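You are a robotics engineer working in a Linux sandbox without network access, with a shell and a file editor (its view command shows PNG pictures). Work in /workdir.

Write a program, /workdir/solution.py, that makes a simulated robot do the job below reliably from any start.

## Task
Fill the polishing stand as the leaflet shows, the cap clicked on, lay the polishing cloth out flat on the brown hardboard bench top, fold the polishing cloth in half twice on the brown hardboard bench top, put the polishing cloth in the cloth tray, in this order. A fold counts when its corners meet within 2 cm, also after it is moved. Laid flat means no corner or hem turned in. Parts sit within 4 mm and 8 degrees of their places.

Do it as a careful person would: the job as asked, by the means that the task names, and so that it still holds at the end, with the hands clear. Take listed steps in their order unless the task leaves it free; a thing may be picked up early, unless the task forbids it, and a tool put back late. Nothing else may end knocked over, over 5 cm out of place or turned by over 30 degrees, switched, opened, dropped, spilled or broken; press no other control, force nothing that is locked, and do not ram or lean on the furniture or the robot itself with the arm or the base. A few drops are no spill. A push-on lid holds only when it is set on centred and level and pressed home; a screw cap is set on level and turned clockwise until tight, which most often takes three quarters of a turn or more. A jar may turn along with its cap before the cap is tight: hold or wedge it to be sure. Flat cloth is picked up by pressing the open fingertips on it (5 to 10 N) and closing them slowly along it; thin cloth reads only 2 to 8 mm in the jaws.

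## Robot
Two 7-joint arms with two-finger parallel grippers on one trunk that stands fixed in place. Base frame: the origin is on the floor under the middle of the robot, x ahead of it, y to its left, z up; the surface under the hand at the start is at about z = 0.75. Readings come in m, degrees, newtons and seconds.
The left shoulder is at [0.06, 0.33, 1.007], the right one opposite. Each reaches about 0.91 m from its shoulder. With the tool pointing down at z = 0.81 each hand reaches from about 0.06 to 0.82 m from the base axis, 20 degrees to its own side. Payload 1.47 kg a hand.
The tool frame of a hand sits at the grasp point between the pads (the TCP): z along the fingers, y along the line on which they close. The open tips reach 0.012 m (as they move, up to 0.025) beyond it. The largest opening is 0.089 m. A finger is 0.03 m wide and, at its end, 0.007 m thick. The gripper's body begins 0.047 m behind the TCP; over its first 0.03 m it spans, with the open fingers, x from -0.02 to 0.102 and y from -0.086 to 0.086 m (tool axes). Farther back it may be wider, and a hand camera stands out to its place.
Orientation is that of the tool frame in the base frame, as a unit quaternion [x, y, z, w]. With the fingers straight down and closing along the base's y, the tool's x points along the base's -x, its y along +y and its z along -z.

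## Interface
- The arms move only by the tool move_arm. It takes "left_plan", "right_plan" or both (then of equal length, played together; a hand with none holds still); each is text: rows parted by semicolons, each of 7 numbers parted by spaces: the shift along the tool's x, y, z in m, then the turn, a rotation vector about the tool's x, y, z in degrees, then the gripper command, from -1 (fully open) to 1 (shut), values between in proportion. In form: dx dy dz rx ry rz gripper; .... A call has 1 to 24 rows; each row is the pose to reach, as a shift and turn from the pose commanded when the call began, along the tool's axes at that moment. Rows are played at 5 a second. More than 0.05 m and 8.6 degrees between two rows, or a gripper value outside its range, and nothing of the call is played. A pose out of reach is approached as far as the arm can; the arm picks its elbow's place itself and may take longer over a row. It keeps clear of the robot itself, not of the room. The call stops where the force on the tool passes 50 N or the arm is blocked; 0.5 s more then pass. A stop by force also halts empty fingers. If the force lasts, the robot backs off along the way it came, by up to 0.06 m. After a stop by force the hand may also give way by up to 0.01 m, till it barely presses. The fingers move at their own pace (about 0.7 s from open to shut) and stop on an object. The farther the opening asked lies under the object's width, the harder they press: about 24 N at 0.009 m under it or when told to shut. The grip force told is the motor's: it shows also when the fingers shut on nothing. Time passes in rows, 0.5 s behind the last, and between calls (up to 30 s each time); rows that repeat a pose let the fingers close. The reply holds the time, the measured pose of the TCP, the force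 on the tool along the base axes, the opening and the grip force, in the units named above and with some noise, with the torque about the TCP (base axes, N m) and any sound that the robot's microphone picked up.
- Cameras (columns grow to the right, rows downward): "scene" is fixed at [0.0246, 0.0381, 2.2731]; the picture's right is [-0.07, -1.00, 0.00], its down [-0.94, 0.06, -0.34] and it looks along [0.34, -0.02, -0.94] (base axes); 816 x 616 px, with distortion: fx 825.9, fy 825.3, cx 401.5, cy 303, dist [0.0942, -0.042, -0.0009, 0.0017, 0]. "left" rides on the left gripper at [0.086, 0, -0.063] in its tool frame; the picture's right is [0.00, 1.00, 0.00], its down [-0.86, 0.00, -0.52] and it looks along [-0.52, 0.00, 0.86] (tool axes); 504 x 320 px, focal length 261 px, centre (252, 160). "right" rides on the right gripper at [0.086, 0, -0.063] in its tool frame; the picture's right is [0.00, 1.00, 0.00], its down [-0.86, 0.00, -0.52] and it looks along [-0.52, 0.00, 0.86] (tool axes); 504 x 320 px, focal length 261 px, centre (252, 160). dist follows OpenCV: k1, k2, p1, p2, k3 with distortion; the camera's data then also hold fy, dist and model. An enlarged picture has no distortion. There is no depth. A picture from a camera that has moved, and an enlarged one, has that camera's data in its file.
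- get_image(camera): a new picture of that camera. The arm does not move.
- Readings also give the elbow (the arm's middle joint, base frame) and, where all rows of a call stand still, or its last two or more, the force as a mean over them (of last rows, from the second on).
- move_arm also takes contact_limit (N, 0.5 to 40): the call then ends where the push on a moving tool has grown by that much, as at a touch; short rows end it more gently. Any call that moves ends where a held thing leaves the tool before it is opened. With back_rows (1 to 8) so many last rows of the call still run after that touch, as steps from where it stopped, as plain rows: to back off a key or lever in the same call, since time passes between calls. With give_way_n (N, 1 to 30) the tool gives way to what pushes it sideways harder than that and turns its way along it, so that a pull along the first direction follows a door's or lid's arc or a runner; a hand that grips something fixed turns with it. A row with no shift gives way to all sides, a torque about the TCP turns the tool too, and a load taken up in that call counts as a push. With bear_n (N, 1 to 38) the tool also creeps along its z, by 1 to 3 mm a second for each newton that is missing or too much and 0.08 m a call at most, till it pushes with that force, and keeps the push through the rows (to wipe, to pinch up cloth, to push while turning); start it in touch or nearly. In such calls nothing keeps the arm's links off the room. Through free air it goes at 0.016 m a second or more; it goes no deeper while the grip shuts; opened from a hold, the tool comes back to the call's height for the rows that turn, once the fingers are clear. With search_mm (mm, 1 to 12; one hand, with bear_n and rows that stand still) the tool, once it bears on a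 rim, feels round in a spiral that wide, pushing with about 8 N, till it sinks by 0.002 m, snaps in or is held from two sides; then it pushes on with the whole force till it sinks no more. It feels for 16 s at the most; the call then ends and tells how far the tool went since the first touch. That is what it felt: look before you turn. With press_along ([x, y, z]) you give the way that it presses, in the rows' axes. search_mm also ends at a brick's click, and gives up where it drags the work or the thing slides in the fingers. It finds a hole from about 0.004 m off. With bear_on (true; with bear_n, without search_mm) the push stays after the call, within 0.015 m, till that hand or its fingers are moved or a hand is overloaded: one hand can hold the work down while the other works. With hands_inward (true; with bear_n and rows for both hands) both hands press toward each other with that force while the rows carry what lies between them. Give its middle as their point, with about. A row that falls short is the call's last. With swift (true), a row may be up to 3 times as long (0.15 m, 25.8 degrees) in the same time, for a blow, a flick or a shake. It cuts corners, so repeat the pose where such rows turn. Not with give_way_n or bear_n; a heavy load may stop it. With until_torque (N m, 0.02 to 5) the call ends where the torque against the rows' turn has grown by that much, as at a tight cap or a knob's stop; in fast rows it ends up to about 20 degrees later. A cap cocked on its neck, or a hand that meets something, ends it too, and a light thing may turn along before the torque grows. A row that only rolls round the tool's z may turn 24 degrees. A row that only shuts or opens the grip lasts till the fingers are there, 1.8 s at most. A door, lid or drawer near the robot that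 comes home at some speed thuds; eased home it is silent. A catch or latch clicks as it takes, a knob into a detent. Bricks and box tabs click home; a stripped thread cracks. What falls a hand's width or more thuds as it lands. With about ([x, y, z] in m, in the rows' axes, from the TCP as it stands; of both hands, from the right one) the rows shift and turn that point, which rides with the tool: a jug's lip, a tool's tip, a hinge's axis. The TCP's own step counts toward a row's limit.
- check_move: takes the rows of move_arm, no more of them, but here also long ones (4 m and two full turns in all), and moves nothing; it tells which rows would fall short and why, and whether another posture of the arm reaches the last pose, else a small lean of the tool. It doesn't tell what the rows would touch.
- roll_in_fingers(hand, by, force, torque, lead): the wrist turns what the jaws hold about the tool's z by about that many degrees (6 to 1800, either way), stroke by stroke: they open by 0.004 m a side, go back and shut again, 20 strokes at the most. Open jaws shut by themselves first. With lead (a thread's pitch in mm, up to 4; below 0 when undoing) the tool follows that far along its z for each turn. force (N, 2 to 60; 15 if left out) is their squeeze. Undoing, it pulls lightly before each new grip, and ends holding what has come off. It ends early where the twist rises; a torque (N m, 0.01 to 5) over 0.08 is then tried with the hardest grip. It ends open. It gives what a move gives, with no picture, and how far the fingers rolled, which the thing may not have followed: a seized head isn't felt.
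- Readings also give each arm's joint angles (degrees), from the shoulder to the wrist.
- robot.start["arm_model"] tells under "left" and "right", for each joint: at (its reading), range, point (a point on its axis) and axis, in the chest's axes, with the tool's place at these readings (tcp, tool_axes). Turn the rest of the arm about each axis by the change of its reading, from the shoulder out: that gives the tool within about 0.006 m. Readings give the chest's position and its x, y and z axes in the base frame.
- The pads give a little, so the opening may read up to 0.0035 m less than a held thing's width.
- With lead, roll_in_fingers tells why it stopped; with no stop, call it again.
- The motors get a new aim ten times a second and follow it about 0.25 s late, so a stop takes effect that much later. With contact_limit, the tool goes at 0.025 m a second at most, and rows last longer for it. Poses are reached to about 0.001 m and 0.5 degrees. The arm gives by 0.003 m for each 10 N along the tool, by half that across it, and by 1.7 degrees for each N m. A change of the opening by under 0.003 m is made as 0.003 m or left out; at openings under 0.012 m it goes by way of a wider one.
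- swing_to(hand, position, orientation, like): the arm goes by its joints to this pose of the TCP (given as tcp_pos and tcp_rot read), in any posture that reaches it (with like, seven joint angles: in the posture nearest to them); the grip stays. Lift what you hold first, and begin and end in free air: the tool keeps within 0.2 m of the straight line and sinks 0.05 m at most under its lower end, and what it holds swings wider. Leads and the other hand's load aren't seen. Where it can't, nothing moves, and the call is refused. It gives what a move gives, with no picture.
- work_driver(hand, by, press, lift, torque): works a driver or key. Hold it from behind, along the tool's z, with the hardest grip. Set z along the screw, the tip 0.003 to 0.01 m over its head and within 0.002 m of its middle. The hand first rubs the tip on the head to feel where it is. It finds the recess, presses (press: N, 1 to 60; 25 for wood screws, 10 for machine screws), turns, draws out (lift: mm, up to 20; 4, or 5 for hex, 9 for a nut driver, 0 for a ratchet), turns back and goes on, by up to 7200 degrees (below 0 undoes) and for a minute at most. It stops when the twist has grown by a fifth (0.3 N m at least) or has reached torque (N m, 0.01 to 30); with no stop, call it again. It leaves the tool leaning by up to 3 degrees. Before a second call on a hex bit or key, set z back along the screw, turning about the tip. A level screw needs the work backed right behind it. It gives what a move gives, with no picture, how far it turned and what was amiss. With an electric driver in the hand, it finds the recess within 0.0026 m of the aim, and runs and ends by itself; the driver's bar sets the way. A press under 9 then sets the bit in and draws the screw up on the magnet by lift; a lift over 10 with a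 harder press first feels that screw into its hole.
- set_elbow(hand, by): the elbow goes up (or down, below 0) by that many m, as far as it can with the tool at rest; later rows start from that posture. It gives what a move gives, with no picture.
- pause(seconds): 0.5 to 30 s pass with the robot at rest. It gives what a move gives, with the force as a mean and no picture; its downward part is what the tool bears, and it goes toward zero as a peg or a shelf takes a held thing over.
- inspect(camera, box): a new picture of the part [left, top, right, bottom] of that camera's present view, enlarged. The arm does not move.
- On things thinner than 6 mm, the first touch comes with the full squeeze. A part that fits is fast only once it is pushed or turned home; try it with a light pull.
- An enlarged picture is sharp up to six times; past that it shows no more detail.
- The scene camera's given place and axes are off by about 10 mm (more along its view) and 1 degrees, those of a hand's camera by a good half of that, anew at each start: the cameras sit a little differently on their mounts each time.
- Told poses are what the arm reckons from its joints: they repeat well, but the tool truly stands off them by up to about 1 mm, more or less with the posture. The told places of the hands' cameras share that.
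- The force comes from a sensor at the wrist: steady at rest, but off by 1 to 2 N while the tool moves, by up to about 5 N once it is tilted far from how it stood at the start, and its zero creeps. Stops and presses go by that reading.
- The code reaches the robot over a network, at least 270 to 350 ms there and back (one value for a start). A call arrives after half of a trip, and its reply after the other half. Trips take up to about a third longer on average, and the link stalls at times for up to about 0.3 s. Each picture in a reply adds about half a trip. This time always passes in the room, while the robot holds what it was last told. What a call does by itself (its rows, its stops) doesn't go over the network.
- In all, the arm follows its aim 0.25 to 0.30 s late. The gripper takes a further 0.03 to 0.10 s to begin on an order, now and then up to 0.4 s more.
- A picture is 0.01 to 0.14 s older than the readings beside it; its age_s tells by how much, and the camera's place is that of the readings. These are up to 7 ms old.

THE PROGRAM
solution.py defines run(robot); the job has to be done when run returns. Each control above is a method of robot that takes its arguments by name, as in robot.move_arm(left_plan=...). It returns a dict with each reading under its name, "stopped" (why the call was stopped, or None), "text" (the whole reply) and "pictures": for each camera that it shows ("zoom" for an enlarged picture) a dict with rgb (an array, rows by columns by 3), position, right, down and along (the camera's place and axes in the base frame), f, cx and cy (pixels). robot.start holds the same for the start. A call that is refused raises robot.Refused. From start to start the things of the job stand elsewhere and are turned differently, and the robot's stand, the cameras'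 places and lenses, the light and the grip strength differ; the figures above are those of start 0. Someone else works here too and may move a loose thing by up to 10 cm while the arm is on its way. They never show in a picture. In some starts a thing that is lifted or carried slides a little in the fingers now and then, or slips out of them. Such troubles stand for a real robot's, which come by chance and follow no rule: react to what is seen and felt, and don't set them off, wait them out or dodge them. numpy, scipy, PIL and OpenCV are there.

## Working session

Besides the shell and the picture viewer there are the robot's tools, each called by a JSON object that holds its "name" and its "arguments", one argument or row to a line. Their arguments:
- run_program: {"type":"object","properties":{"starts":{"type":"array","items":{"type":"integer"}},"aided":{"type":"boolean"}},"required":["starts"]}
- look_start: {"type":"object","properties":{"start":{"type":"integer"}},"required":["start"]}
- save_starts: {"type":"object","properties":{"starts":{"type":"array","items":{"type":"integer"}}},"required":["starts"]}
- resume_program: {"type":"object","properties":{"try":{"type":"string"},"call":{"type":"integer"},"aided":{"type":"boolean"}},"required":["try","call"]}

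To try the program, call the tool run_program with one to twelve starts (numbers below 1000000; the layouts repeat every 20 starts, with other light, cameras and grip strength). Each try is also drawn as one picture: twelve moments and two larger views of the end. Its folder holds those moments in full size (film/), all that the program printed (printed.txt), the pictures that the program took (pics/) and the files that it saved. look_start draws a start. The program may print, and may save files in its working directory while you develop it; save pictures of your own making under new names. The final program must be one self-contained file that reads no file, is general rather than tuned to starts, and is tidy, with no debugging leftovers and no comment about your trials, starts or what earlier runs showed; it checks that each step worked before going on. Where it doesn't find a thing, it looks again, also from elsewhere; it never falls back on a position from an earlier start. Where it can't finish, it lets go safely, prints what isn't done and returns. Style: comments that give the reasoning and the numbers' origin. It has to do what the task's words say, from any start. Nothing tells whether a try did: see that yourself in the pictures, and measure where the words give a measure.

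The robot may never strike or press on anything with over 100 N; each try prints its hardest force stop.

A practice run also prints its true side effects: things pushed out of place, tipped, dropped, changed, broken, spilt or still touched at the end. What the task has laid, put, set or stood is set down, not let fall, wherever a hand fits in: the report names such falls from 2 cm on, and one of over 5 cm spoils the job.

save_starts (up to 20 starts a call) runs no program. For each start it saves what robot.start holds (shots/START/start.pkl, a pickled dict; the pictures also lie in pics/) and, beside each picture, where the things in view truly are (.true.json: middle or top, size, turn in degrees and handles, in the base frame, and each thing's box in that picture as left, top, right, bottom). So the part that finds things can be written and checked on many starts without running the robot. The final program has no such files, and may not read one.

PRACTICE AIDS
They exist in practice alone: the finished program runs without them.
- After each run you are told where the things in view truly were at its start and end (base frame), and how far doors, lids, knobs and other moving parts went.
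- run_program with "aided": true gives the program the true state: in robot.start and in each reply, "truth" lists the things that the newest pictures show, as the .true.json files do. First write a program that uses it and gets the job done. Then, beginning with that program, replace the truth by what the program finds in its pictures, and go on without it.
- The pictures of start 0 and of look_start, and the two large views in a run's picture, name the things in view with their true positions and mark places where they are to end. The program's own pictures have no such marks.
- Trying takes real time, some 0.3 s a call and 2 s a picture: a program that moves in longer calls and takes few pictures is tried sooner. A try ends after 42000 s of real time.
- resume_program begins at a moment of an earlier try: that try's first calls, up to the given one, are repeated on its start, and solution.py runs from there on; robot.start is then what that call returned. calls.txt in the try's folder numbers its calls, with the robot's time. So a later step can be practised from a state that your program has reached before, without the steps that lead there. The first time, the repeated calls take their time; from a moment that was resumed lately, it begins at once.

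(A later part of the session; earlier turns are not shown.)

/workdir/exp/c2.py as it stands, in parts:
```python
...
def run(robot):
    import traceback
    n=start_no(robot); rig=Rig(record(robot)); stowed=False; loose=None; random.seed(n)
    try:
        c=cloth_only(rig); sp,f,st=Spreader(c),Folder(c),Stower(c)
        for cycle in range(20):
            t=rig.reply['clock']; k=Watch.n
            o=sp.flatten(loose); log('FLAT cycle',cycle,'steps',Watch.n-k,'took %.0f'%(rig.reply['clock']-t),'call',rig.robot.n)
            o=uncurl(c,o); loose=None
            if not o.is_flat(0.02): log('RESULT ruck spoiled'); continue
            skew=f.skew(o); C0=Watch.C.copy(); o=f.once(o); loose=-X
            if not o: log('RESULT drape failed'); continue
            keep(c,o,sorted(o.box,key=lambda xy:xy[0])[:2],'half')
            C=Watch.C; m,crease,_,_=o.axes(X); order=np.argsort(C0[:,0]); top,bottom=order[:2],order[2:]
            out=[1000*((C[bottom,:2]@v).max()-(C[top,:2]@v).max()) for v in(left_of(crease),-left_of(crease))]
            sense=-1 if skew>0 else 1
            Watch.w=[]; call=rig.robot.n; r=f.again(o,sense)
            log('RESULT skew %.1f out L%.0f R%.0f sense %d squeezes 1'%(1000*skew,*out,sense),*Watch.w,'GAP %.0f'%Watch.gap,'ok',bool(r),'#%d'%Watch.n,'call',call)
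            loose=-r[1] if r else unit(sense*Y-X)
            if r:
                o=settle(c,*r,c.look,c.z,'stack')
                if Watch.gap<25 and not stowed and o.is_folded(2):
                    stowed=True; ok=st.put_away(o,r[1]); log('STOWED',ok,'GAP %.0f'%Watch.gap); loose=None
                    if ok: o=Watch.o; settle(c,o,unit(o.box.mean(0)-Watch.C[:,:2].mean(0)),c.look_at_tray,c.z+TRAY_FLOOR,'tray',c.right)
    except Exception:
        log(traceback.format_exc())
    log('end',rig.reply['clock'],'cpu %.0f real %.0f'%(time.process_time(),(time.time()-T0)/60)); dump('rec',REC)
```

{"name": "run_program", "arguments": {
  "starts": [140,141,142,143,144,145,146,147,148,150,151,152],
  "aided": true
}}

```text
start 140: the program ran to its end; ended at 2168 s after 951 calls; force stops 0; side effects: none; picture: runs/103_start140/film.png
truly, at the start (base frame, m): compound bar middle [0.442, 0.533, 0.78], turned 78.0 degrees; compound bar middle [0.609, 0.577, 0.78], turned 37.0 degrees; compound bar middle [0.295, 0.249, 0.78], turned -43.0 degrees; compound bar middle [0.41, 0.584, 0.78], turned -8.0 degrees; felt wheel middle [0.456, 0.146, 0.76], turned 99.0 degrees; felt wheel middle [0.425, 0.282, 0.76], turned 175.0 degrees; felt wheel middle [0.496, 0.577, 0.76], turned 18.0 degrees; felt wheel middle [0.351, 0.187, 0.76], turned -30.0 degrees; alloy polish middle [0.394, 0.403, 0.795], turned 81.0 degrees; polish cap middle [0.323, 0.332, 0.758], turned -37.0 degrees; polishing cloth middle [0.49, 0.037, 0.77], its own corners [[0.58, 0.094, 0.751], [0.581, -0.023, 0.751], [0.522, -0.059, 0.751], [0.341, 0.056, 0.751]], 32% lying open; brown hardboard bench top top [0.65, 0.01, 0.75], turned -90.0 degrees; polish tray top [0.58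, -0.373, 0.754], turned -126.0 degrees; polishing stand middle [0.585, 0.345, 0.769], turned -90.0 degrees; cloth tray middle [0.58, -0.373, 0.765], turned -126.0 degrees
truly, at the end (base frame, m): compound bar middle [0.442, 0.533, 0.78], turned 78.0 degrees; compound bar middle [0.609, 0.577, 0.78], turned 37.0 degrees; compound bar middle [0.351, 0.532, 0.78], turned -43.0 degrees; compound bar middle [0.41, 0.584, 0.78], turned -8.0 degrees; felt wheel middle [0.728, 0.583, 0.76], turned -5.0 degrees; felt wheel middle [0.425, 0.282, 0.76], turned 175.0 degrees; felt wheel middle [0.496, 0.577, 0.76], turned 18.0 degrees; felt wheel middle [0.354, 0.206, 0.76], turned -132.0 degrees; alloy polish middle [0.394, 0.403, 0.795], turned 81.0 degrees; polish cap middle [0.323, 0.332, 0.758], turned -37.0 degrees; polishing cloth middle [0.467, 0.022, 0.765], its own corners [[0.393, -0.022, 0.783], [0.405, -0.024, 0.753], [0.491, -0.049, 0.751], [0.504, 0.039, 0.751]], 24% lying open; brown hardboard bench top top [0.65, 0.01, 0.75], turned -90.0 degrees; polish tray top [0.58, -0.373, 0.754], turned -126.0 degrees; polishing stand middle [0.585, 0.345, 0.769], turned -90.0 degrees; cloth tray middle [0.58, -0.373, 0.765], turned -126.0 degrees

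start 141: the program ran to its end; ended at 2364 s after 1121 calls; force stops 0; side effects: none; picture: runs/103_start141/film.png
truly, at the start (base frame, m): compound bar middle [0.376, 0.166, 0.78], turned -146.0 degrees; compound bar middle [0.352, 0.261, 0.78], turned -15.0 degrees; compound bar middle [0.415, 0.364, 0.78], turned 7.0 degrees; compound bar middle [0.334, 0.339, 0.78], turned -82.0 degrees; felt wheel middle [0.334, 0.4, 0.76], turned 29.0 degrees; felt wheel middle [0.576, 0.568, 0.76], turned -122.0 degrees; felt wheel middle [0.481, 0.323, 0.76], turned -30.0 degrees; felt wheel middle [0.473, 0.439, 0.76], turned 69.0 degrees; alloy polish middle [0.477, 0.153, 0.795], turned 115.0 degrees; polish cap middle [0.325, 0.131, 0.758], turned 166.0 degrees; polishing cloth middle [0.536, 0.006, 0.769], its own corners [[0.611, 0.093, 0.751], [0.608, -0.05, 0.751], [0.563, -0.114, 0.751], [0.379, 0.035, 0.751]], 36% lying open; brown hardboard bench top top [0.65, 0.01, 0.75], turned -90.0 degrees; polish tray top [0.428, -0.293, 0.754], turned -99.0 degrees; polishing stand middle [0.585, 0.345, 0.769], turned -90.0 degrees; cloth tray middle [0.428, -0.293, 0.765], turned -99.0 degrees
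truly, at the end (base frame, m): compound bar middle [0.351, 0.53, 0.78], turned -145.0 degrees; compound bar middle [0.41, 0.59, 0.78], turned -15.0 degrees; compound bar middle [0.415, 0.364, 0.78], turned 7.0 degrees; compound bar middle [0.334, 0.339, 0.78], turned -82.0 degrees; felt wheel middle [0.334, 0.4, 0.76], turned 29.0 degrees; felt wheel middle [0.576, 0.568, 0.76], turned -122.0 degrees; felt wheel middle [0.502, 0.346, 0.76], turned -61.0 degrees; felt wheel middle [0.473, 0.439, 0.76], turned 69.0 degrees; alloy polish middle [0.452, 0.301, 0.769], turned 32.0 degrees; polish cap middle [0.431, 0.51, 0.758], turned 166.0 degrees; polishing cloth middle [0.474, -0.01, 0.755], its own corners [[0.6, -0.05, 0.77], [0.645, 0.033, 0.755], [0.375, 0.178, 0.751], [0.451, -0.094, 0.766]], 62% lying open; brown hardboard bench top top [0.65, 0.01, 0.75], turned -90.0 degrees; polish tray top [0.428, -0.293, 0.754], turned -99.0 degrees; cloth tray middle [0.428, -0.293, 0.765], turned -99.0 degrees; polishing stand middle [0.585, 0.345, 0.769], turned -90.0 degrees

start 142: the program ran to its end; ended at 2156 s after 971 calls; force stops 0; side effects: none; picture: runs/103_start142/film.png
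truly, at the start (base frame, m): compound bar middle [0.383, 0.306, 0.78], turned 156.0 degrees; compound bar middle [0.293, 0.133, 0.78], turned -13.0 degrees; compound bar middle [0.417, 0.435, 0.78], turned -173.0 degrees; compound bar middle [0.439, 0.339, 0.78], turned 47.0 degrees; felt wheel middle [0.284, 0.351, 0.76], turned 2.0 degrees; felt wheel middle [0.262, 0.441, 0.76], turned 70.0 degrees; felt wheel middle [0.357, 0.238, 0.76], turned 174.0 degrees; felt wheel middle [0.421, 0.231, 0.76], turned 72.0 degrees; alloy polish middle [0.274, 0.597, 0.795], turned 76.0 degrees; polish cap middle [0.362, 0.391, 0.758], turned -22.0 degrees; polishing cloth middle [0.411, 0.026, 0.769], its own corners [[0.511, 0.065, 0.751], [0.498, -0.041, 0.751], [0.397, -0.094, 0.751], [0.267, 0.09, 0.751]], 34% lying open; brown hardboard bench top top [0.6, 0.06, 0.75], turned -90.0 degrees; polish tray top [0.493, -0.309, 0.754], turned -114.0 degrees; polishing stand middle [0.535, 0.395, 0.769], turned -90.0 degrees; leaflet middle [0.741, 0.331, 0.883], turned -96.0 degrees; cloth tray middle [0.493, -0.309, 0.765], turned -114.0 degrees
truly, at the end (base frame, m): compound bar middle [0.417, 0.435, 0.78], turned -173.0 degrees; compound bar middle [0.439, 0.339, 0.78], turned 47.0 degrees; felt wheel middle [0.284, 0.351, 0.76], turned 2.0 degrees; felt wheel middle [0.262, 0.441, 0.76], turned 70.0 degrees; felt wheel middle [0.339, 0.639, 0.76], turned 175.0 degrees; felt wheel middle [0.44, 0.558, 0.76], turned 71.0 degrees; alloy polish middle [0.274, 0.597, 0.795], turned 76.0 degrees; polish cap middle [0.362, 0.391, 0.758], turned -22.0 degrees; polishing cloth middle [0.338, 0.018, 0.755], its own corners [[0.325, -0.178, 0.757], [0.519, 0.053, 0.751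], [0.267, 0.214, 0.768], [0.366, -0.075, 0.752]], 65% lying open; brown hardboard bench top top [0.6, 0.06, 0.75], turned -90.0 degrees; polish tray top [0.494, -0.311, 0.754], turned -114.0 degrees; cloth tray middle [0.494, -0.311, 0.765], turned -114.0 degrees; polishing stand middle [0.535, 0.395, 0.769], turned -90.0 degrees

start 143: the program ran to its end; ended at 2194 s after 970 calls; force stops 0; side effects: none; picture: runs/103_start143/film.png
truly, at the start (base frame, m): compound bar middle [0.377, 0.318, 0.78], turned 40.0 degrees; compound bar middle [0.371, 0.194, 0.78], turned -43.0 degrees; compound bar middle [0.505, 0.622, 0.78], turned 14.0 degrees; compound bar middle [0.426, 0.42, 0.78], turned 31.0 degrees; felt wheel middle [0.303, 0.637, 0.76], turned 72.0 degrees; felt wheel middle [0.313, 0.381, 0.76], turned 169.0 degrees; felt wheel middle [0.434, 0.57, 0.76], turned 46.0 degrees; felt wheel middle [0.439, 0.231, 0.76], turned 81.0 degrees; alloy polish middle [0.341, 0.562, 0.795], turned -25.0 degrees; polish cap middle [0.402, 0.478, 0.758], turned -77.0 degrees; polishing cloth middle [0.417, 0.137, 0.771], its own corners [[0.5, 0.193, 0.751], [0.469, 0.068, 0.751], [0.414, 0.043, 0.751], [0.296, 0.131, 0.764]], 25% lying open; brown hardboard bench top top [0.6, 0.11, 0.75], turned -90.0 degrees; polish tray top [0.542, -0.213, 0.754], turned -96.0 degrees; polishing stand middle [0.535, 0.445, 0.769], turned -90.0 degrees; cloth tray middle [0.542, -0.213, 0.765], turned -96.0 degrees; leaflet middle [0.741, 0.493, 0.883], turned -94.0 degrees
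truly, at the end (base frame, m): compound bar middle [0.378, 0.689, 0.78], turned 40.0 degrees; compound bar middle [0.461, 0.691, 0.78], turned -43.0 degrees; compound bar middle [0.505, 0.622, 0.78], turned 14.0 degrees; compound bar middle [0.426, 0.42, 0.78], turned 31.0 degrees; felt wheel middle [0.303, 0.637, 0.76], turned 72.0 degrees; felt wheel middle [0.313, 0.381, 0.76], turned 169.0 degrees; felt wheel middle [0.434, 0.57, 0.76], turned 46.0 degrees; felt wheel middle [0.3, 0.489, 0.76], turned 82.0 degrees; alloy polish middle [0.341, 0.562, 0.795], turned -25.0 degrees; polish cap middle [0.402, 0.478, 0.758], turned -77.0 degrees; polishing cloth middle [0.45, 0.105, 0.767], its own corners [[0.551, 0.102, 0.752], [0.404, 0.062, 0.751], [0.288, 0.101, 0.751], [0.534, 0.038, 0.752]], 26% lying open; brown hardboard bench top top [0.6, 0.11, 0.75], turned -90.0 degrees; polish tray top [0.542, -0.213, 0.754], turned -96.0 degrees; polishing stand middle [0.535, 0.445, 0.769], turned -90.0 degrees; cloth tray middle [0.542, -0.213, 0.765], turned -96.0 degrees

start 144: the program ran to its end; ended at 2062 s after 862 calls; force stops 0; side effects: none; picture: runs/103_start144/film.png
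truly, at the start (base frame, m): compound bar middle [0.535, 0.431, 0.78], turned 11.0 degrees; compound bar middle [0.511, 0.178, 0.78], turned 107.0 degrees; compound bar middle [0.482, 0.462, 0.78], turned 161.0 degrees; compound bar middle [0.547, 0.593, 0.78], turned 132.0 degrees; felt wheel middle [0.382, 0.402, 0.76], turned -179.0 degrees; felt wheel middle [0.622, 0.232, 0.76], turned 112.0 degrees; felt wheel middle [0.452, 0.255, 0.76], turned -80.0 degrees; felt wheel middle [0.378, 0.173, 0.76], turned 38.0 degrees; alloy polish middle [0.353, 0.624, 0.795], turned -27.0 degrees; polish cap middle [0.43, 0.508, 0.758], turned 141.0 degrees; polishing cloth middle [0.555, 0.031, 0.765], its own corners [[0.668, 0.053, 0.751], [0.664, -0.047, 0.751], [0.544, -0.092, 0.756], [0.413, 0.08, 0.751]], 38% lying open; brown hardboard bench top top [0.7, 0.06, 0.75], turned -90.0 degrees; polish tray top [0.619, -0.285, 0.754], turned -111.0 degrees; polishing stand middle [0.635, 0.395, 0.769], turned -90.0 degrees; cloth tray middle [0.619, -0.285, 0.765], turned -111.0 degrees
truly, at the end (base frame, m): compound bar middle [0.535, 0.431, 0.78], turned 11.0 degrees; compound bar middle [0.48, 0.638, 0.78], turned 107.0 degrees; compound bar middle [0.482, 0.462, 0.78], turned 161.0 degrees; compound bar middle [0.547, 0.593, 0.78], turned 132.0 degrees; felt wheel middle [0.382, 0.402, 0.76], turned -179.0 degrees; felt wheel middle [0.716, 0.597, 0.78], turned 112.0 degrees; felt wheel middle [0.717, 0.603, 0.76], turned -74.0 degrees; felt wheel middle [0.48, 0.379, 0.76], turned 38.0 degrees; alloy polish middle [0.353, 0.624, 0.795], turned -27.0 degrees; polish cap middle [0.43, 0.508, 0.758], turned 141.0 degrees; polishing cloth middle [0.407, 0.145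, 0.762], its own corners [[0.471, -0.014, 0.758], [0.412, 0.212, 0.756], [0.487, 0.244, 0.771], [0.435, 0.184, 0.751]], 26% lying open; brown hardboard bench top top [0.7, 0.06, 0.75], turned -90.0 degrees; polish tray top [0.619, -0.285, 0.754], turned -111.0 degrees; cloth tray middle [0.619, -0.285, 0.765], turned -111.0 degrees; polishing stand middle [0.635, 0.395, 0.769], turned -90.0 degrees

start 145: the program ran to its end; ended at 2193 s after 982 calls; force stops 0; side effects: none; picture: runs/103_start145/film.png
truly, at the start (base frame, m): compound bar middle [0.476, 0.135, 0.78], turned -154.0 degrees; compound bar middle [0.464, 0.548, 0.78], turned 51.0 degrees; compound bar middle [0.582, 0.198, 0.78], turned 176.0 degrees; compound bar middle [0.34, 0.375, 0.78], turned 147.0 degrees; felt wheel middle [0.39, 0.219, 0.76], turned 108.0 degrees; felt wheel middle [0.314, 0.454, 0.76], turned 84.0 degrees; felt wheel middle [0.458, 0.311, 0.76], turned 75.0 degrees; felt wheel middle [0.385, 0.154, 0.76], turned -176.0 degrees; alloy polish middle [0.416, 0.419, 0.795], turned 104.0 degrees; polish cap middle [0.488, 0.396, 0.758], turned 169.0 degrees; polishing cloth middle [0.559, -0.01, 0.77], its own corners [[0.633, 0.065, 0.751], [0.632, -0.064, 0.751], [0.575, -0.136, 0.769], [0.405, 0.049, 0.751]], 38% lying open; brown hardboard bench top top [0.65, 0.01, 0.75], turned -90.0 degrees; polish tray top [0.486, -0.284, 0.754], turned -73.0 degrees; cloth tray middle [0.486, -0.284, 0.765], turned -73.0 degrees; polishing stand middle [0.585, 0.345, 0.769], turned -90.0 degrees; leaflet middle [0.806, 0.186, 0.883], turned -94.0 degrees
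truly, at the end (base frame, m): compound bar middle [0.389, 0.59, 0.78], turned -153.0 degrees; compound bar middle [0.464, 0.548, 0.78], turned 51.0 degrees; compound bar middle [0.549, 0.59, 0.78], turned 177.0 degrees; compound bar middle [0.34, 0.375, 0.78], turned 147.0 degrees; felt wheel middle [0.729, 0.571, 0.76], turned 135.0 degrees; felt wheel middle [0.314, 0.454, 0.76], turned 84.0 degrees; felt wheel middle [0.458, 0.311, 0.76], turned 75.0 degrees; felt wheel middle [0.389, 0.509, 0.76], turned -177.0 degrees; alloy polish middle [0.416, 0.419, 0.795], turned 104.0 degrees; polish cap middle [0.488, 0.396, 0.758], turned 169.0 degrees; polishing cloth middle [0.44, 0.029, 0.764], its own corners [[0.341, 0.099, 0.751], [0.556, 0.067, 0.766], [0.576, 0.08, 0.751], [0.361, 0.087, 0.751]], 30% lying open; brown hardboard bench top top [0.65, 0.01, 0.75], turned -90.0 degrees; polish tray top [0.486, -0.284, 0.754], turned -73.0 degrees; cloth tray middle [0.486, -0.284, 0.765], turned -73.0 degrees; polishing stand middle [0.585, 0.345, 0.769], turned -90.0 degrees; leaflet middle [0.806, 0.186, 0.883], turned -94.0 degrees

start 146: the program ran to its end; ended at 2154 s after 880 calls; force stops 0; side effects: none; picture: runs/103_start146/film.png
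truly, at the start (base frame, m): compound bar middle [0.348, 0.623, 0.78], turned -122.0 degrees; compound bar middle [0.427, 0.589, 0.78], turned 112.0 degrees; compound bar middle [0.408, 0.483, 0.78], turned 10.0 degrees; compound bar middle [0.413, 0.437, 0.78], turned 6.0 degrees; felt wheel middle [0.525, 0.611, 0.76], turned -13.0 degrees; felt wheel middle [0.499, 0.687, 0.76], turned 5.0 degrees; felt wheel middle [0.485, 0.492, 0.76], turned -177.0 degrees; felt wheel middle [0.451, 0.374, 0.76], turned -154.0 degrees; alloy polish middle [0.36, 0.356, 0.795], turned 46.0 degrees; polish cap middle [0.655, 0.755, 0.758], turned 175.0 degrees; polishing cloth middle [0.516, 0.191, 0.768], its own corners [[0.612, 0.216, 0.756], [0.615, 0.12, 0.751], [0.533, 0.084, 0.751], [0.367, 0.232, 0.751]], 34% lying open; brown hardboard bench top top [0.7, 0.21, 0.75], turned -90.0 degrees; polish tray top [0.621, -0.076, 0.754], turned -86.0 degrees; polishing stand middle [0.635, 0.545, 0.769], turned -90.0 degrees; cloth tray middle [0.621, -0.076, 0.765], turned -86.0 degrees
truly, at the end (base frame, m): compound bar middle [0.348, 0.623, 0.78], turned -122.0 degrees; compound bar middle [0.427, 0.589, 0.78], turned 112.0 degrees; compound bar middle [0.408, 0.483, 0.78], turned 10.0 degrees; compound bar middle [0.5, 0.79, 0.78], turned 6.0 degrees; felt wheel middle [0.525, 0.611, 0.76], turned -13.0 degrees; felt wheel middle [0.499, 0.687, 0.76], turned 5.0 degrees; felt wheel middle [0.485, 0.492, 0.76], turned -177.0 degrees; felt wheel middle [0.42, 0.791, 0.76], turned -155.0 degrees; alloy polish middle [0.584, 0.791, 0.795], turned 44.0 degrees; polish cap middle [0.655, 0.755, 0.758], turned 175.0 degrees; polishing cloth middle [0.509, 0.128, 0.774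], its own corners [[0.365, 0.07, 0.755], [0.442, 0.062, 0.769], [0.608, 0.107, 0.754], [0.482, 0.164, 0.755]], 34% lying open; brown hardboard bench top top [0.7, 0.21, 0.75], turned -90.0 degrees; polish tray top [0.43, 0.137, 0.754], turned -92.0 degrees; cloth tray middle [0.43, 0.137, 0.765], turned -92.0 degrees; polishing stand middle [0.635, 0.545, 0.769], turned -90.0 degrees

start 147: the program ran to its end; ended at 1929 s after 772 calls; force stops 0; side effects: none; picture: runs/103_start147/film.png
truly, at the start (base frame, m): compound bar middle [0.485, 0.385, 0.78], turned -56.0 degrees; compound bar middle [0.446, 0.717, 0.78], turned -19.0 degrees; compound bar middle [0.314, 0.28, 0.78], turned 150.0 degrees; compound bar middle [0.436, 0.546, 0.78], turned -9.0 degrees; felt wheel middle [0.314, 0.473, 0.76], turned 2.0 degrees; felt wheel middle [0.284, 0.585, 0.76], turned -15.0 degrees; felt wheel middle [0.307, 0.703, 0.76], turned -1.0 degrees; felt wheel middle [0.537, 0.319, 0.76], turned -156.0 degrees; alloy polish middle [0.368, 0.538, 0.795], turned -138.0 degrees; polish cap middle [0.404, 0.625, 0.758], turned 141.0 degrees; polishing cloth middle [0.467, 0.185, 0.768], its own corners [[0.57, 0.223, 0.757], [0.56, 0.111, 0.751], [0.467, 0.08, 0.751], [0.322, 0.223, 0.751]], 32% lying open; brown hardboard bench top top [0.6, 0.21, 0.75], turned -90.0 degrees; polish tray top [0.414, -0.181, 0.754], turned -70.0 degrees; cloth tray middle [0.414, -0.181, 0.765], turned -70.0 degrees
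truly, at the end (base frame, m): compound bar middle [0.419, 0.789, 0.78], turned -57.0 degrees; compound bar middle [0.446, 0.717, 0.78], turned -19.0 degrees; compound bar middle [0.5, 0.789, 0.78], turned 150.0 degrees; compound bar middle [0.436, 0.546, 0.78], turned -9.0 degrees; felt wheel middle [0.644, 0.735, 0.76], turned 76.0 degrees; felt wheel middle [0.284, 0.585, 0.76], turned -15.0 degrees; felt wheel middle [0.307, 0.703, 0.76], turned -1.0 degrees; felt wheel middle [0.341, 0.79, 0.76], turned -156.0 degrees; alloy polish middle [0.368, 0.538, 0.795], turned -138.0 degrees; polish cap middle [0.404, 0.625, 0.758], turned 141.0 degrees; polishing cloth middle [0.383, 0.13, 0.754], its own corners [[0.275, 0.317, 0.756], [0.286, 0.049, 0.785], [0.492, -0.001, 0.757], [0.565, 0.218, 0.751]], 81% lying open; brown hardboard bench top top [0.6, 0.21, 0.75], turned -90.0 degrees; polish tray top [0.414, -0.181, 0.754], turned -70.0 degrees; cloth tray middle [0.414, -0.181, 0.765], turned -70.0 degrees; polishing stand middle [0.535, 0.545, 0.769], turned -90.0 degrees

start 148: the program ran to its end; ended at 1792 s after 705 calls; force stops 0; side effects: none; picture: runs/103_start148/film.png
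truly, at the start (base frame, m): compound bar middle [0.407, 0.577, 0.78], turned -81.0 degrees; compound bar middle [0.487, 0.552, 0.78], turned 59.0 degrees; compound bar middle [0.435, 0.62, 0.78], turned 92.0 degrees; compound bar middle [0.397, 0.401, 0.78], turned -20.0 degrees; felt wheel middle [0.393, 0.299, 0.76], turned -91.0 degrees; felt wheel middle [0.611, 0.309, 0.76], turned 108.0 degrees; felt wheel middle [0.53, 0.635, 0.76], turned -146.0 degrees; felt wheel middle [0.496, 0.415, 0.76], turned 5.0 degrees; alloy polish middle [0.521, 0.774, 0.795], turned 166.0 degrees; polish cap middle [0.497, 0.486, 0.758], turned -84.0 degrees; polishing cloth middle [0.531, 0.24, 0.773], its own corners [[0.626, 0.276, 0.751], [0.586, 0.175, 0.751], [0.517, 0.133, 0.751], [0.406, 0.276, 0.751]], 29% lying open; brown hardboard bench top top [0.7, 0.21, 0.75], turned -90.0 degrees; polish tray top [0.46, -0.071, 0.754], turned -92.0 degrees; cloth tray middle [0.46, -0.071, 0.765], turned -92.0 degrees
truly, at the end (base frame, m): compound bar middle [0.407, 0.577, 0.78], turned -81.0 degrees; compound bar middle [0.487, 0.552, 0.78], turned 59.0 degrees; compound bar middle [0.435, 0.62, 0.78], turned 92.0 degrees; compound bar middle [0.6, 0.791, 0.78], turned -21.0 degrees; felt wheel middle [0.482, 0.712, 0.76], turned -85.0 degrees; felt wheel middle [0.4, 0.71, 0.76], turned 110.0 degrees; felt wheel middle [0.53, 0.635, 0.76], turned -146.0 degrees; felt wheel middle [0.441, 0.79, 0.76], turned 4.0 degrees; alloy polish middle [0.525, 0.778, 0.795], turned 167.0 degrees; polish cap middle [0.497, 0.486, 0.758], turned -84.0 degrees; polishing cloth middle [0.48, 0.276, 0.752], its own corners [[0.431, 0.103, 0.758], [0.648, 0.167, 0.751], [0.588,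 0.465, 0.759], [0.406, 0.336, 0.757]], 85% lying open; brown hardboard bench top top [0.7, 0.21, 0.75], turned -90.0 degrees; polish tray top [0.46, -0.071, 0.754], turned -92.0 degrees; cloth tray middle [0.46, -0.071, 0.765], turned -92.0 degrees; polishing stand middle [0.635, 0.545, 0.769], turned -90.0 degrees

start 150: the program ran to its end; ended at 2176 s after 938 calls; force stops 0; side effects: none; picture: runs/103_start150/film.png
truly, at the start (base frame, m): compound bar middle [0.548, 0.548, 0.78], turned -116.0 degrees; compound bar middle [0.422, 0.277, 0.78], turned -166.0 degrees; compound bar middle [0.479, 0.435, 0.78], turned 55.0 degrees; compound bar middle [0.529, 0.225, 0.78], turned -168.0 degrees; felt wheel middle [0.456, 0.081, 0.76], turned 175.0 degrees; felt wheel middle [0.431, 0.192, 0.76], turned -12.0 degrees; felt wheel middle [0.398, 0.381, 0.76], turned 90.0 degrees; felt wheel middle [0.486, 0.367, 0.76], turned -25.0 degrees; alloy polish middle [0.533, 0.119, 0.795], turned 154.0 degrees; polish cap middle [0.496, 0.584, 0.758], turned -37.0 degrees; polishing cloth middle [0.531, -0.022, 0.768], its own corners [[0.604, 0.062, 0.751], [0.607, -0.072, 0.751], [0.571, -0.126, 0.751], [0.371, -0.007, 0.751]], 36% lying open; brown hardboard bench top top [0.7, 0.01, 0.75], turned -90.0 degrees; polish tray top [0.639, -0.374, 0.754], turned -101.0 degrees; polishing stand middle [0.635, 0.345, 0.769], turned -90.0 degrees
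truly, at the end (base frame, m): compound bar middle [0.548, 0.548, 0.78], turned -116.0 degrees; compound bar middle [0.48, 0.51, 0.78], turned -166.0 degrees; compound bar middle [0.479, 0.435, 0.78], turned 55.0 degrees; compound bar middle [0.4, 0.51, 0.78], turned -167.0 degrees; felt wheel middle [0.722, 0.57, 0.76], turned -140.0 degrees; felt wheel middle [0.752, 0.557, 0.767], turned 63.0 degrees; felt wheel middle [0.398, 0.381, 0.76], turned 90.0 degrees; felt wheel middle [0.486, 0.367, 0.76], turned -25.0 degrees; alloy polish middle [0.421, 0.591, 0.795], turned 153.0 degrees; polish cap middle [0.496, 0.584, 0.758], turned -37.0 degrees; polishing cloth middle [0.47, -0.037, 0.758], its own corners [[0.381, 0.037, 0.754], [0.357, 0.045, 0.756], [0.512, 0.039, 0.754], [0.512, 0.017, 0.751]], 36% lying open; brown hardboard bench top top [0.7, 0.01, 0.75], turned -90.0 degrees; polish tray top [0.639, -0.374, 0.754], turned -101.0 degrees; polishing stand middle [0.635, 0.345, 0.769], turned -90.0 degrees; cloth tray middle [0.639, -0.374, 0.765], turned -101.0 degrees

start 151: the program ran to its end; ended at 2051 s after 923 calls; force stops 0; side effects: none; picture: runs/103_start151/film.png
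truly, at the start (base frame, m): compound bar middle [0.473, 0.491, 0.78], turned -85.0 degrees; compound bar middle [0.423, 0.314, 0.78], turned -127.0 degrees; compound bar middle [0.491, 0.552, 0.78], turned 77.0 degrees; compound bar middle [0.547, 0.11, 0.78], turned 89.0 degrees; felt wheel middle [0.472, 0.389, 0.76], turned 21.0 degrees; felt wheel middle [0.398, 0.231, 0.76], turned 30.0 degrees; felt wheel middle [0.501, 0.323, 0.76], turned 135.0 degrees; felt wheel middle [0.42, 0.446, 0.76], turned 78.0 degrees; alloy polish middle [0.495, 0.256, 0.795], turned -126.0 degrees; polish cap middle [0.558, 0.498, 0.758], turned -88.0 degrees; polishing cloth middle [0.62, -0.004, 0.769], its own corners [[0.706, 0.046, 0.751], [0.702, -0.069, 0.751], [0.629, -0.136, 0.757], [0.482, -0.007, 0.751]], 30% lying open; polish tray top [0.563, -0.327, 0.754], turned -82.0 degrees; polishing stand middle [0.635, 0.345, 0.769], turned -90.0 degrees; cloth tray middle [0.563, -0.327, 0.765], turned -82.0 degrees
truly, at the end (base frame, m): compound bar middle [0.473, 0.491, 0.78], turned -85.0 degrees; compound bar middle [0.423, 0.314, 0.78], turned -127.0 degrees; compound bar middle [0.491, 0.552, 0.78], turned 77.0 degrees; compound bar middle [0.421, 0.589, 0.78], turned 90.0 degrees; felt wheel middle [0.472, 0.389, 0.76], turned 21.0 degrees; felt wheel middle [0.733, 0.569, 0.76], turned 79.0 degrees; felt wheel middle [0.501, 0.323, 0.76], turned 135.0 degrees; felt wheel middle [0.42, 0.446, 0.76], turned 78.0 degrees; alloy polish middle [0.491, 0.257, 0.795], turned -127.0 degrees; polish cap middle [0.558, 0.498, 0.758], turned -88.0 degrees; polishing cloth middle [0.392, 0.037, 0.763], its own corners [[0.499, -0.039, 0.753], [0.373, 0.128, 0.752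], [0.4, 0.108, 0.768], [0.448, -0.022, 0.751]], 27% lying open; brown hardboard bench top top [0.7, 0.01, 0.75], turned -90.0 degrees; polish tray top [0.563, -0.327, 0.754], turned -82.0 degrees; cloth tray middle [0.563, -0.327, 0.765], turned -82.0 degrees; polishing stand middle [0.635, 0.345, 0.769], turned -90.0 degrees

start 152: the program ran to its end; ended at 283 s after 135 calls; force stops 0; side effects: none; picture: runs/103_start152/film.png
truly, at the start (base frame, m): compound bar middle [0.347, 0.571, 0.78], turned -26.0 degrees; compound bar middle [0.557, 0.21, 0.78], turned 146.0 degrees; compound bar middle [0.43, 0.653, 0.78], turned 96.0 degrees; compound bar middle [0.45, 0.315, 0.78], turned -106.0 degrees; felt wheel middle [0.394, 0.27, 0.76], turned -135.0 degrees; felt wheel middle [0.292, 0.574, 0.76], turned -66.0 degrees; felt wheel middle [0.539, 0.631, 0.76], turned 145.0 degrees; felt wheel middle [0.337, 0.423, 0.76], turned -63.0 degrees; alloy polish middle [0.452, 0.498, 0.795], turned -24.0 degrees; polish cap middle [0.324, 0.229, 0.758], turned 74.0 degrees; polishing cloth middle [0.477, 0.126, 0.769], its own corners [[0.566, 0.188, 0.763], [0.559, 0.083, 0.751], [0.518, 0.031, 0.751], [0.308, 0.136, 0.753]], 32% lying open; brown hardboard bench top top [0.65, 0.11, 0.75], turned -90.0 degrees; polish tray top [0.52, -0.229, 0.754], turned -94.0 degrees; polishing stand middle [0.585, 0.445, 0.769], turned -90.0 degrees; cloth tray middle [0.52, -0.229, 0.765], turned -94.0 degrees
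truly, at the end (base frame, m):
```

```bash
cd /workdir; for d in runs/103_start*; do echo "== ${d##*start}"; grep -E "^FLAT|RESULT|STOWED|^RUCK|Error|Trouble|wound|no way to ruck" $d/log.txt | sed -e 's/RESULT //; s/squeezes 1//; s/ call.*//; s/ lift.*GAP/ GAP/' | cut -c1-130; done
```

```text
== 140
FLAT cycle 0 steps 10 took 324
skew 3.4 out L2 R-6 sense -1  pinch 7.8 GAP 15 ok True #12
RUCK stack set 3 z [ 2.  1. 11. 13.] -> [2. 1. 8. 9.] gap 15 -> 13 xy 12 -> 13 #13
STOWED True GAP 14
FLAT cycle 1 steps 11 took 369
RUCK flat set 4 corner 1 z 19 -> 1 d 10 flat True #27
RUCK flat set 3 corner 3 z 18 -> 1 d -1 flat False #28
ruck spoiled
FLAT cycle 2 steps 2 took 35
skew -5.4 out L-3 R8 sense 1  pinch 7.8 GAP 13 ok True #32
RUCK stack set 3 z [13.  1.  3.  6.] -> [6. 1. 3. 4.] gap 13 -> 12 xy 6 -> 11 #33
FLAT cycle 3 steps 17 took 657
RUCK flat set 4 corner 3 z 12 -> 2 d 1 flat True #51
skew 12.8 out L9 R-7 sense -1  pinch 7.8 GAP 13 ok True #53
== 141
FLAT cycle 0 steps 14 took 496
skew 2.6 out L3 R-1 sense -1  pinch 7.6 GAP 8 ok True #16
STOWED True GAP 13
FLAT cycle 1 steps 6 took 198
skew 6.4 out L4 R-2 sense -1  pinch 7.3 GAP 9 ok True #26
FLAT cycle 2 steps 6 took 175
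RUCK flat set 4 corner 0 z 15 -> 4 d 3 flat True #33
RUCK flat set 0 corner 2 z 11 -> 11 d 1 flat True #34
RUCK flat set 3 corner 2 z 11 -> 13 d -11 flat True #35
RUCK flat set 3 corner 3 z 19 -> 7 d -18 flat False #36
ruck spoiled
FLAT cycle 3 steps 4 took 109
RUCK flat set 4 corner 1 z 18 -> 14 d 3 flat True #41
RUCK flat set 0 corner 1 z 14 -> 11 d 2 flat True #42
RUCK flat set 1 corner 2 z 12 -> 14 d -1 flat False #43
RUCK flat set 3 corner 2 z 14 -> 6 d 17 flat True #44
RUCK flat set 3 corner 3 z 18 -> 7 d -19 flat False #45
ruck spoiled
FLAT cycle 4 steps 7 took 240
RUCK flat set 2 corner 1 z 19 -> 11 d -3 flat True #53
RUCK flat set 1 corner 1 z 11 -> 2 d -1 flat False #54
ruck spoiled
FLAT cycle 5 steps 2 took 20
RUCK flat set 0 corner 3 z 12 -> 11 d 1 flat True #57
RUCK flat set 4 corner 3 z 11 -> 9 d 0 flat True #58
skew -16.4 out L-7 R15 sense 1  pinch 7.6 GAP 37 ok True #60
RUCK stack set 3 z [ 3.  1. 35.  5.] -> [ 2.  1. 31.  5.] gap 37 -> 34 xy 25 -> 18 #61
RUCK stack set 2 z [ 2.  1. 31.  5.] -> [ 2.  1. 16.  2.] gap 34 -> 18 xy 18 -> 11 #62
== 142
FLAT cycle 0 steps 10 took 332
skew -3.6 out L-1 R3 sense 1  pinch 8.5 GAP 14 ok True #12
STOWED True GAP 20
FLAT cycle 1 steps 7 took 240
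skew -1.3 out L-21 R4 sense 1  pinch 7.6 GAP 30 ok True #23
FLAT cycle 2 steps 9 took 312
RUCK flat set 3 corner 1 z 11 -> 1 d -8 flat False #33
ruck spoiled
FLAT cycle 3 steps 3 took 55
RUCK flat set 3 corner 1 z 17 -> 0 d -11 flat False #37
ruck spoiled
FLAT cycle 4 steps 2 took 21
skew 8.7 out L7 R-3 sense -1  pinch 8.5 GAP 9 ok True #41
FLAT cycle 5 steps 8 took 260
RUCK flat set 0 corner 1 z 21 -> 12 d 4 flat True #50
RUCK flat set 2 corner 1 z 12 -> 1 d 1 flat True #51
skew 8.9 out L8 R-10 sense -1  pinch 7.6 GAP 10 ok True #53
== 143
FLAT cycle 0 steps 3 took 87
skew -5.5 out L-3 R8 sense 1  pinch 7.9 GAP 14 ok True #5
STOWED True GAP 14
FLAT cycle 1 steps 6 took 185
skew -6.2 out L-5 R7 sense 1  pinch 7.2 GAP 11 ok True #15
FLAT cycle 2 steps 18 took 624
RUCK flat set 4 corner 3 z 12 -> 6 d 1 flat True #34
skew 4.6 out L4 R-3 sense -1  pinch 6.5 GAP 15 ok True #36
FLAT cycle 3 steps 8 took 278
RUCK flat set 0 corner 1 z 20 -> 3 d 5 flat True #45
RUCK flat set 3 corner 2 z 17 -> 6 d -4 flat False #46
ruck spoiled
FLAT cycle 4 steps 8 took 195
RUCK flat set 2 corner 3 z 19 -> 9 d -3 flat True #55
skew 12.8 out L9 R-5 sense -1  pinch 4.9 GAP 34 ok True #57
== 144
FLAT cycle 0 steps 10 took 372
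skew 8.1 out L5 R-8 sense -1  pinch 8.1 GAP 28 ok True #12
RUCK stack set 2 z [ 2.  1. 27.  4.] -> [2. 1. 8. 4.] gap 28 -> 25 xy 21 -> 25 #13
STOWED True GAP 27
FLAT cycle 1 steps 15 took 474
RUCK flat set 3 corner 1 z 13 -> 8 d 11 flat True #31
skew 9.6 out L10 R-4 sense -1  pinch 6.7 GAP 26 ok True #33
RUCK stack set 3 z [10.  8. 25.  4.] -> [ 7.  2. 24.  4.] gap 26 -> 25 xy 16 -> 15 #34
RUCK stack set 2 z [ 7.  2. 24.  4.] -> [ 6.  4. 18.  3.] gap 25 -> 21 xy 15 -> 14 #35
== 145
FLAT cycle 0 steps 9 took 290
RUCK flat set 1 corner 3 z 13 -> 5 d 1 flat True #10
skew 5.0 out L6 R-1 sense -1  pinch 8.1 GAP 9 ok True #12
STOWED True GAP 12
FLAT cycle 1 steps 16 took 516
RUCK flat set 4 corner 0 z 12 -> 1 d 1 flat True #31
RUCK flat set 0 corner 3 z 11 -> 1 d 2 flat True #32
skew -5.8 out L-3 R6 sense 1  pinch 8.5 GAP 23 ok True #34
RUCK stack set 2 z [ 3.  2. 24. 10.] -> [ 3.  1. 12.  4.] gap 23 -> 12 xy 9 -> 9 #35
FLAT cycle 2 steps 9 took 298
RUCK flat set 0 corner 1 z 13 -> 11 d 3 flat True #45
RUCK flat set 3 corner 1 z 11 -> 9 d -2 flat False #46
ruck spoiled
FLAT cycle 3 steps 2 took 19
RUCK flat set 3 corner 1 z 11 -> 3 d -5 flat False #49
ruck spoiled
FLAT cycle 4 steps 3 took 62
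skew 15.7 out L8 R-9 sense -1  pinch 13.3 GAP 209 ok False #54
== 146
FLAT cycle 0 steps 7 took 224
skew -4.2 out L-4 R5 sense 1  pinch 8.0 GAP 8 ok True #9
STOWED True GAP 14
RUCK tray set 1 z [ 2. 12. 13.  1.] -> [3. 6. 7. 1.] gap 14 -> 9 xy 7 -> 9 #12
FLAT cycle 1 steps 8 took 292
skew -6.7 out L-5 R4 sense 1  pinch 8.0 GAP 13 ok True #22
FLAT cycle 2 steps 14 took 510
RUCK flat set 4 corner 1 z 18 -> 8 d 6 flat True #37
skew -0.3 out L-1 R6 sense 1  pinch 8.4 GAP 12 ok True #39
RUCK stack set 4 z [ 5.  6. 13.  3.] -> [ 6.  4. 18.  4.] gap 12 -> 26 xy 8 -> 26 #40
== 147
FLAT cycle 0 steps 15 took 606
skew -4.9 out L-2 R8 sense 1  pinch 8.5 GAP 17 ok True #17
RUCK stack set 1 z [ 8.  0. 17. 16.] -> [ 7.  0. 14. 15.] gap 17 -> 16 xy 6 -> 9 #18
RUCK stack set 2 z [ 7.  0. 14. 15.] -> [ 7.  0. 17. 17.] gap 16 -> 18 xy 9 -> 8 #19
STOWED True GAP 21
RUCK tray set 0 z [15.  8. 18. 20.] -> [ 8.  7. 17. 18.] gap 21 -> 18 xy 18 -> 16 #22
RUCK tray set 3 z [ 8.  7. 17. 18.] -> [16.  0. 19. 19.] gap 18 -> 21 xy 16 -> 9 #23
== 148
FLAT cycle 0 steps 18 took 714
RUCK flat set 4 corner 1 z 21 -> 5 d 10 flat True #19
RUCK flat set 0 corner 3 z 11 -> 7 d 1 flat True #20
skew -9.3 out L-6 R10 sense 1  pinch 8.1 GAP 17 ok True #22
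RUCK stack set 3 z [18.  1.  4.  5.] -> [3. 1. 2. 3.] gap 17 -> 18 xy 10 -> 18 #23
STOWED True GAP 11
== 150
FLAT cycle 0 steps 4 took 127
skew 2.5 out L0 R2 sense -1  pinch 6.8 GAP 10 ok True #6
STOWED True GAP 10
FLAT cycle 1 steps 6 took 215
skew -2.3 out L3 R-2 sense 1  pinch 5.6 GAP 27 ok True #16
RUCK stack set 1 z [ 4. 21.  0.  2.] -> [ 6. 13.  0.  2.] gap 27 -> 20 xy 19 -> 16 #17
RUCK stack set 4 z [ 6. 13.  0.  2.] -> [14. 18.  0.  7.] gap 20 -> 22 xy 16 -> 17 #18
FLAT cycle 2 steps 9 took 329
RUCK flat set 0 corner 3 z 13 -> 10 d 6 flat True #28
skew -3.2 out L-4 R12 sense 1  pinch 6.4 GAP 18 ok True #30
RUCK stack set 2 z [13.  0.  1.  2.] -> [9. 0. 2. 3.] gap 18 -> 16 xy 13 -> 14 #31
FLAT cycle 3 steps 16 took 571
RUCK flat set 0 corner 3 z 16 -> 0 d 2 flat True #48
skew -14.1 out L-7 R5 sense 1  pinch 7.2 GAP 14 ok True #50
== 151
FLAT cycle 0 steps 3 took 93
RUCK flat set 0 corner 3 z 15 -> 9 d 4 flat True #4
skew 2.7 out L1 R-4 sense -1  pinch 8.0 GAP 18 ok True #6
RUCK stack set 4 z [14.  1.  3.  4.] -> [11.  2.  4.  4.] gap 18 -> 29 xy 14 -> 29 #7
FLAT cycle 1 steps 8 took 273
RUCK flat set 0 corner 1 z 14 -> 10 d 6 flat True #16
skew 7.6 out L7 R-3 sense -1  pinch 8.0 GAP 10 ok True #18
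STOWED True GAP 16
FLAT cycle 2 steps 11 took 421
skew -12.7 out L-5 R7 sense 1  pinch 8.3 GAP 14 ok True #33
RUCK stack set 4 z [12. 14.  2.  1.] -> [12.  4.  2.  1.] gap 14 -> 32 xy 8 -> 32 #34
FLAT cycle 3 steps 9 took 309
skew -12.4 out L-8 R12 sense 1  pinch 8.0 GAP 19 ok True #45
RUCK stack set 1 z [ 6. 13. 21.  3.] -> [ 5. 13. 13.  3.] gap 19 -> 13 xy 9 -> 10 #46
RUCK stack set 3 z [ 5. 13. 13.  3.] -> [ 5.  7. 23.  3.] gap 13 -> 21 xy 10 -> 10 #47
== 152
FLAT cycle 0 steps 3 took 84
TypeError: 'NoneType' object is not subscriptable
```

```bash
cd /workdir && tail -22 runs/103_start152/log.txt | cut -c1-200; tail -5 runs/103_start152/calls.txt; ls runs/103_start152 | head -30; grep -nE "^tray|gather|STOP|HEARD|STOWED" runs/103_start146/log.txt | cut -c1-140 | tail -22
```

```text
   landed l h 1.7 F 10 r h 2.9 F 8
   pinch l w 2.8 r w 5.6
   taut at 257 pull 1.7 w 2.8 2.8
   laid None 0.0028 0.0028
LOOK spread t=230 n=105 r=7 area 0.843 sides 318 239 258 315 diag 381 411 box 315 318 wav 17 whole True flat False flaws 1.3 2.6 1.1 0.9
  spread sense 1 angle 8 stuck 0 edge 1 [-87.481  104.9871] [0. 0.] [0.4354 0.2328] [ 0.476  -0.0581] deep [10, 11]
   differs 0.00 0.00
   landed l h 0.9 F 11 r h 1.2 F 8
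   pinch l w 2.4 r w 7.3
   taut at 296 pull 0.4 w 2.4 2.4
   laid None 0.0024 0.0024
LOOK spread t=267 n=119 r=8 area 1.018 sides 307 307 315 310 diag 446 431 box 320 319 wav 7 whole True flat True flaws 1.5 1.6 0.9 1.0
FLAT cycle 0 steps 3 took 84 call 119
Traceback (most recent call last):
  File "solution.py", line 3209, in run
    o=uncurl(c,o); loose=None
  File "solution.py", line 3183, in uncurl
    C=Watch.C; h=C[k,2]-c.z
                 ~^^^^^
TypeError: 'NoneType' object is not subscriptable

end 281.8 cpu 29 real 9
131 279.0 s inspect
132 279.7 s inspect
133 281.8 s move_arm
134 282.1 s inspect
135 282.7 s inspect
calls.txt
film
film.png
log.txt
pics
printed.txt
rec.pkl
rel_03_flat.pkl
solution.py
top_01_heap.png
top_02_spread.png
top_03_spread.png
185:LOOK gather t=1035 n=443 r=38 area 0.184 sides 178 143 85 111 diag 182 166 box 188 138 wav 30 whole True flat False flaws 2.1 2.6 1.1 2.
188:  gather left [0.4706 0.2181] -48.71736060878453 0
192:LOOK gather t=1075 n=459 r=40 area 0.278 sides 62 278 133 280 diag 307 279 box 322 132 wav 42 whole True flat False flaws 2.5 1.3 2.0
311:  gather left [0.3917 0.3656] 46.422386933927335 0
315:LOOK gather t=1720 n=727 r=67 area 0.282 sides 205 148 133 228 diag 329 136 box 326 130 wav 27 whole True flat False flaws 0.9 2.9 2.3 2
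318:  gather left [0.6613 0.2224] 71.55736975369483 0
322:LOOK gather t=1764 n=740 r=68 area 0.314 sides 206 151 227 120 diag 215 288 box 278 156 wav 34 whole True flat False flaws 1.5 1.0 2.4 3
331:  gather left [0.6438 0.1879] 53.99537511023123 0
335:LOOK gather t=1840 n=767 r=70 area 0.271 sides 293 109 265 73 diag 301 284 box 348 117 wav 45 whole True flat False flaws 2.3 1.6 2.9 2.
353:  gather left [0.6032 0.0455] -0.09988752020420932 0
357:LOOK gather t=1963 n=810 r=75 area 0.262 sides 255 176 242 61 diag 257 281 box 298 172 wav 65 whole True flat False flaws 2.8 1.4 2.3 1.
360:  gather left [0.5575 0.1947] -55.48706982633873 0
364:   STOP call 818 stopped in row 2 (left hand): the held thing left the tool; the commanded pose is now the measured one
365:LOOK gather t=2011 n=825 r=77 area 0.208 sides 301 185 272 40 diag 290 308 box 329 176 wav 49 whole True flat False flaws 1.9 2.3 2.9 1.
371:   STOP call 831 stopped in row 3 (right hand): the held thing left the tool; the commanded pose is now the measured one
372:   STOP call 833 stopped in row 5 (left hand): the held thing left the tool; the commanded pose is now the measured one
377:  gather left [0.5966 0.3024] -24.35917302784542 0
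381:LOOK gather t=2090 n=854 r=80 area 0.262 sides 221 123 275 59 diag 279 244 box 279 129 wav 27 whole True flat False flaws 1.7 2.0 1.6 2.
388:   STOP call 860 stopped in row 2 (right hand): the held thing left the tool; the commanded pose is now the measured one
390:   STOP call 863 stopped in row 2 (left hand): the held thing left the tool; the commanded pose is now the measured one
397:   STOP call 873 stopped in row 5 (right hand): the held thing left the tool; the commanded pose is now the measured one
409:    if (time.time()-T0)/60>LIMIT and tag in('spread','gather','pull','brush'): raise Late()
```

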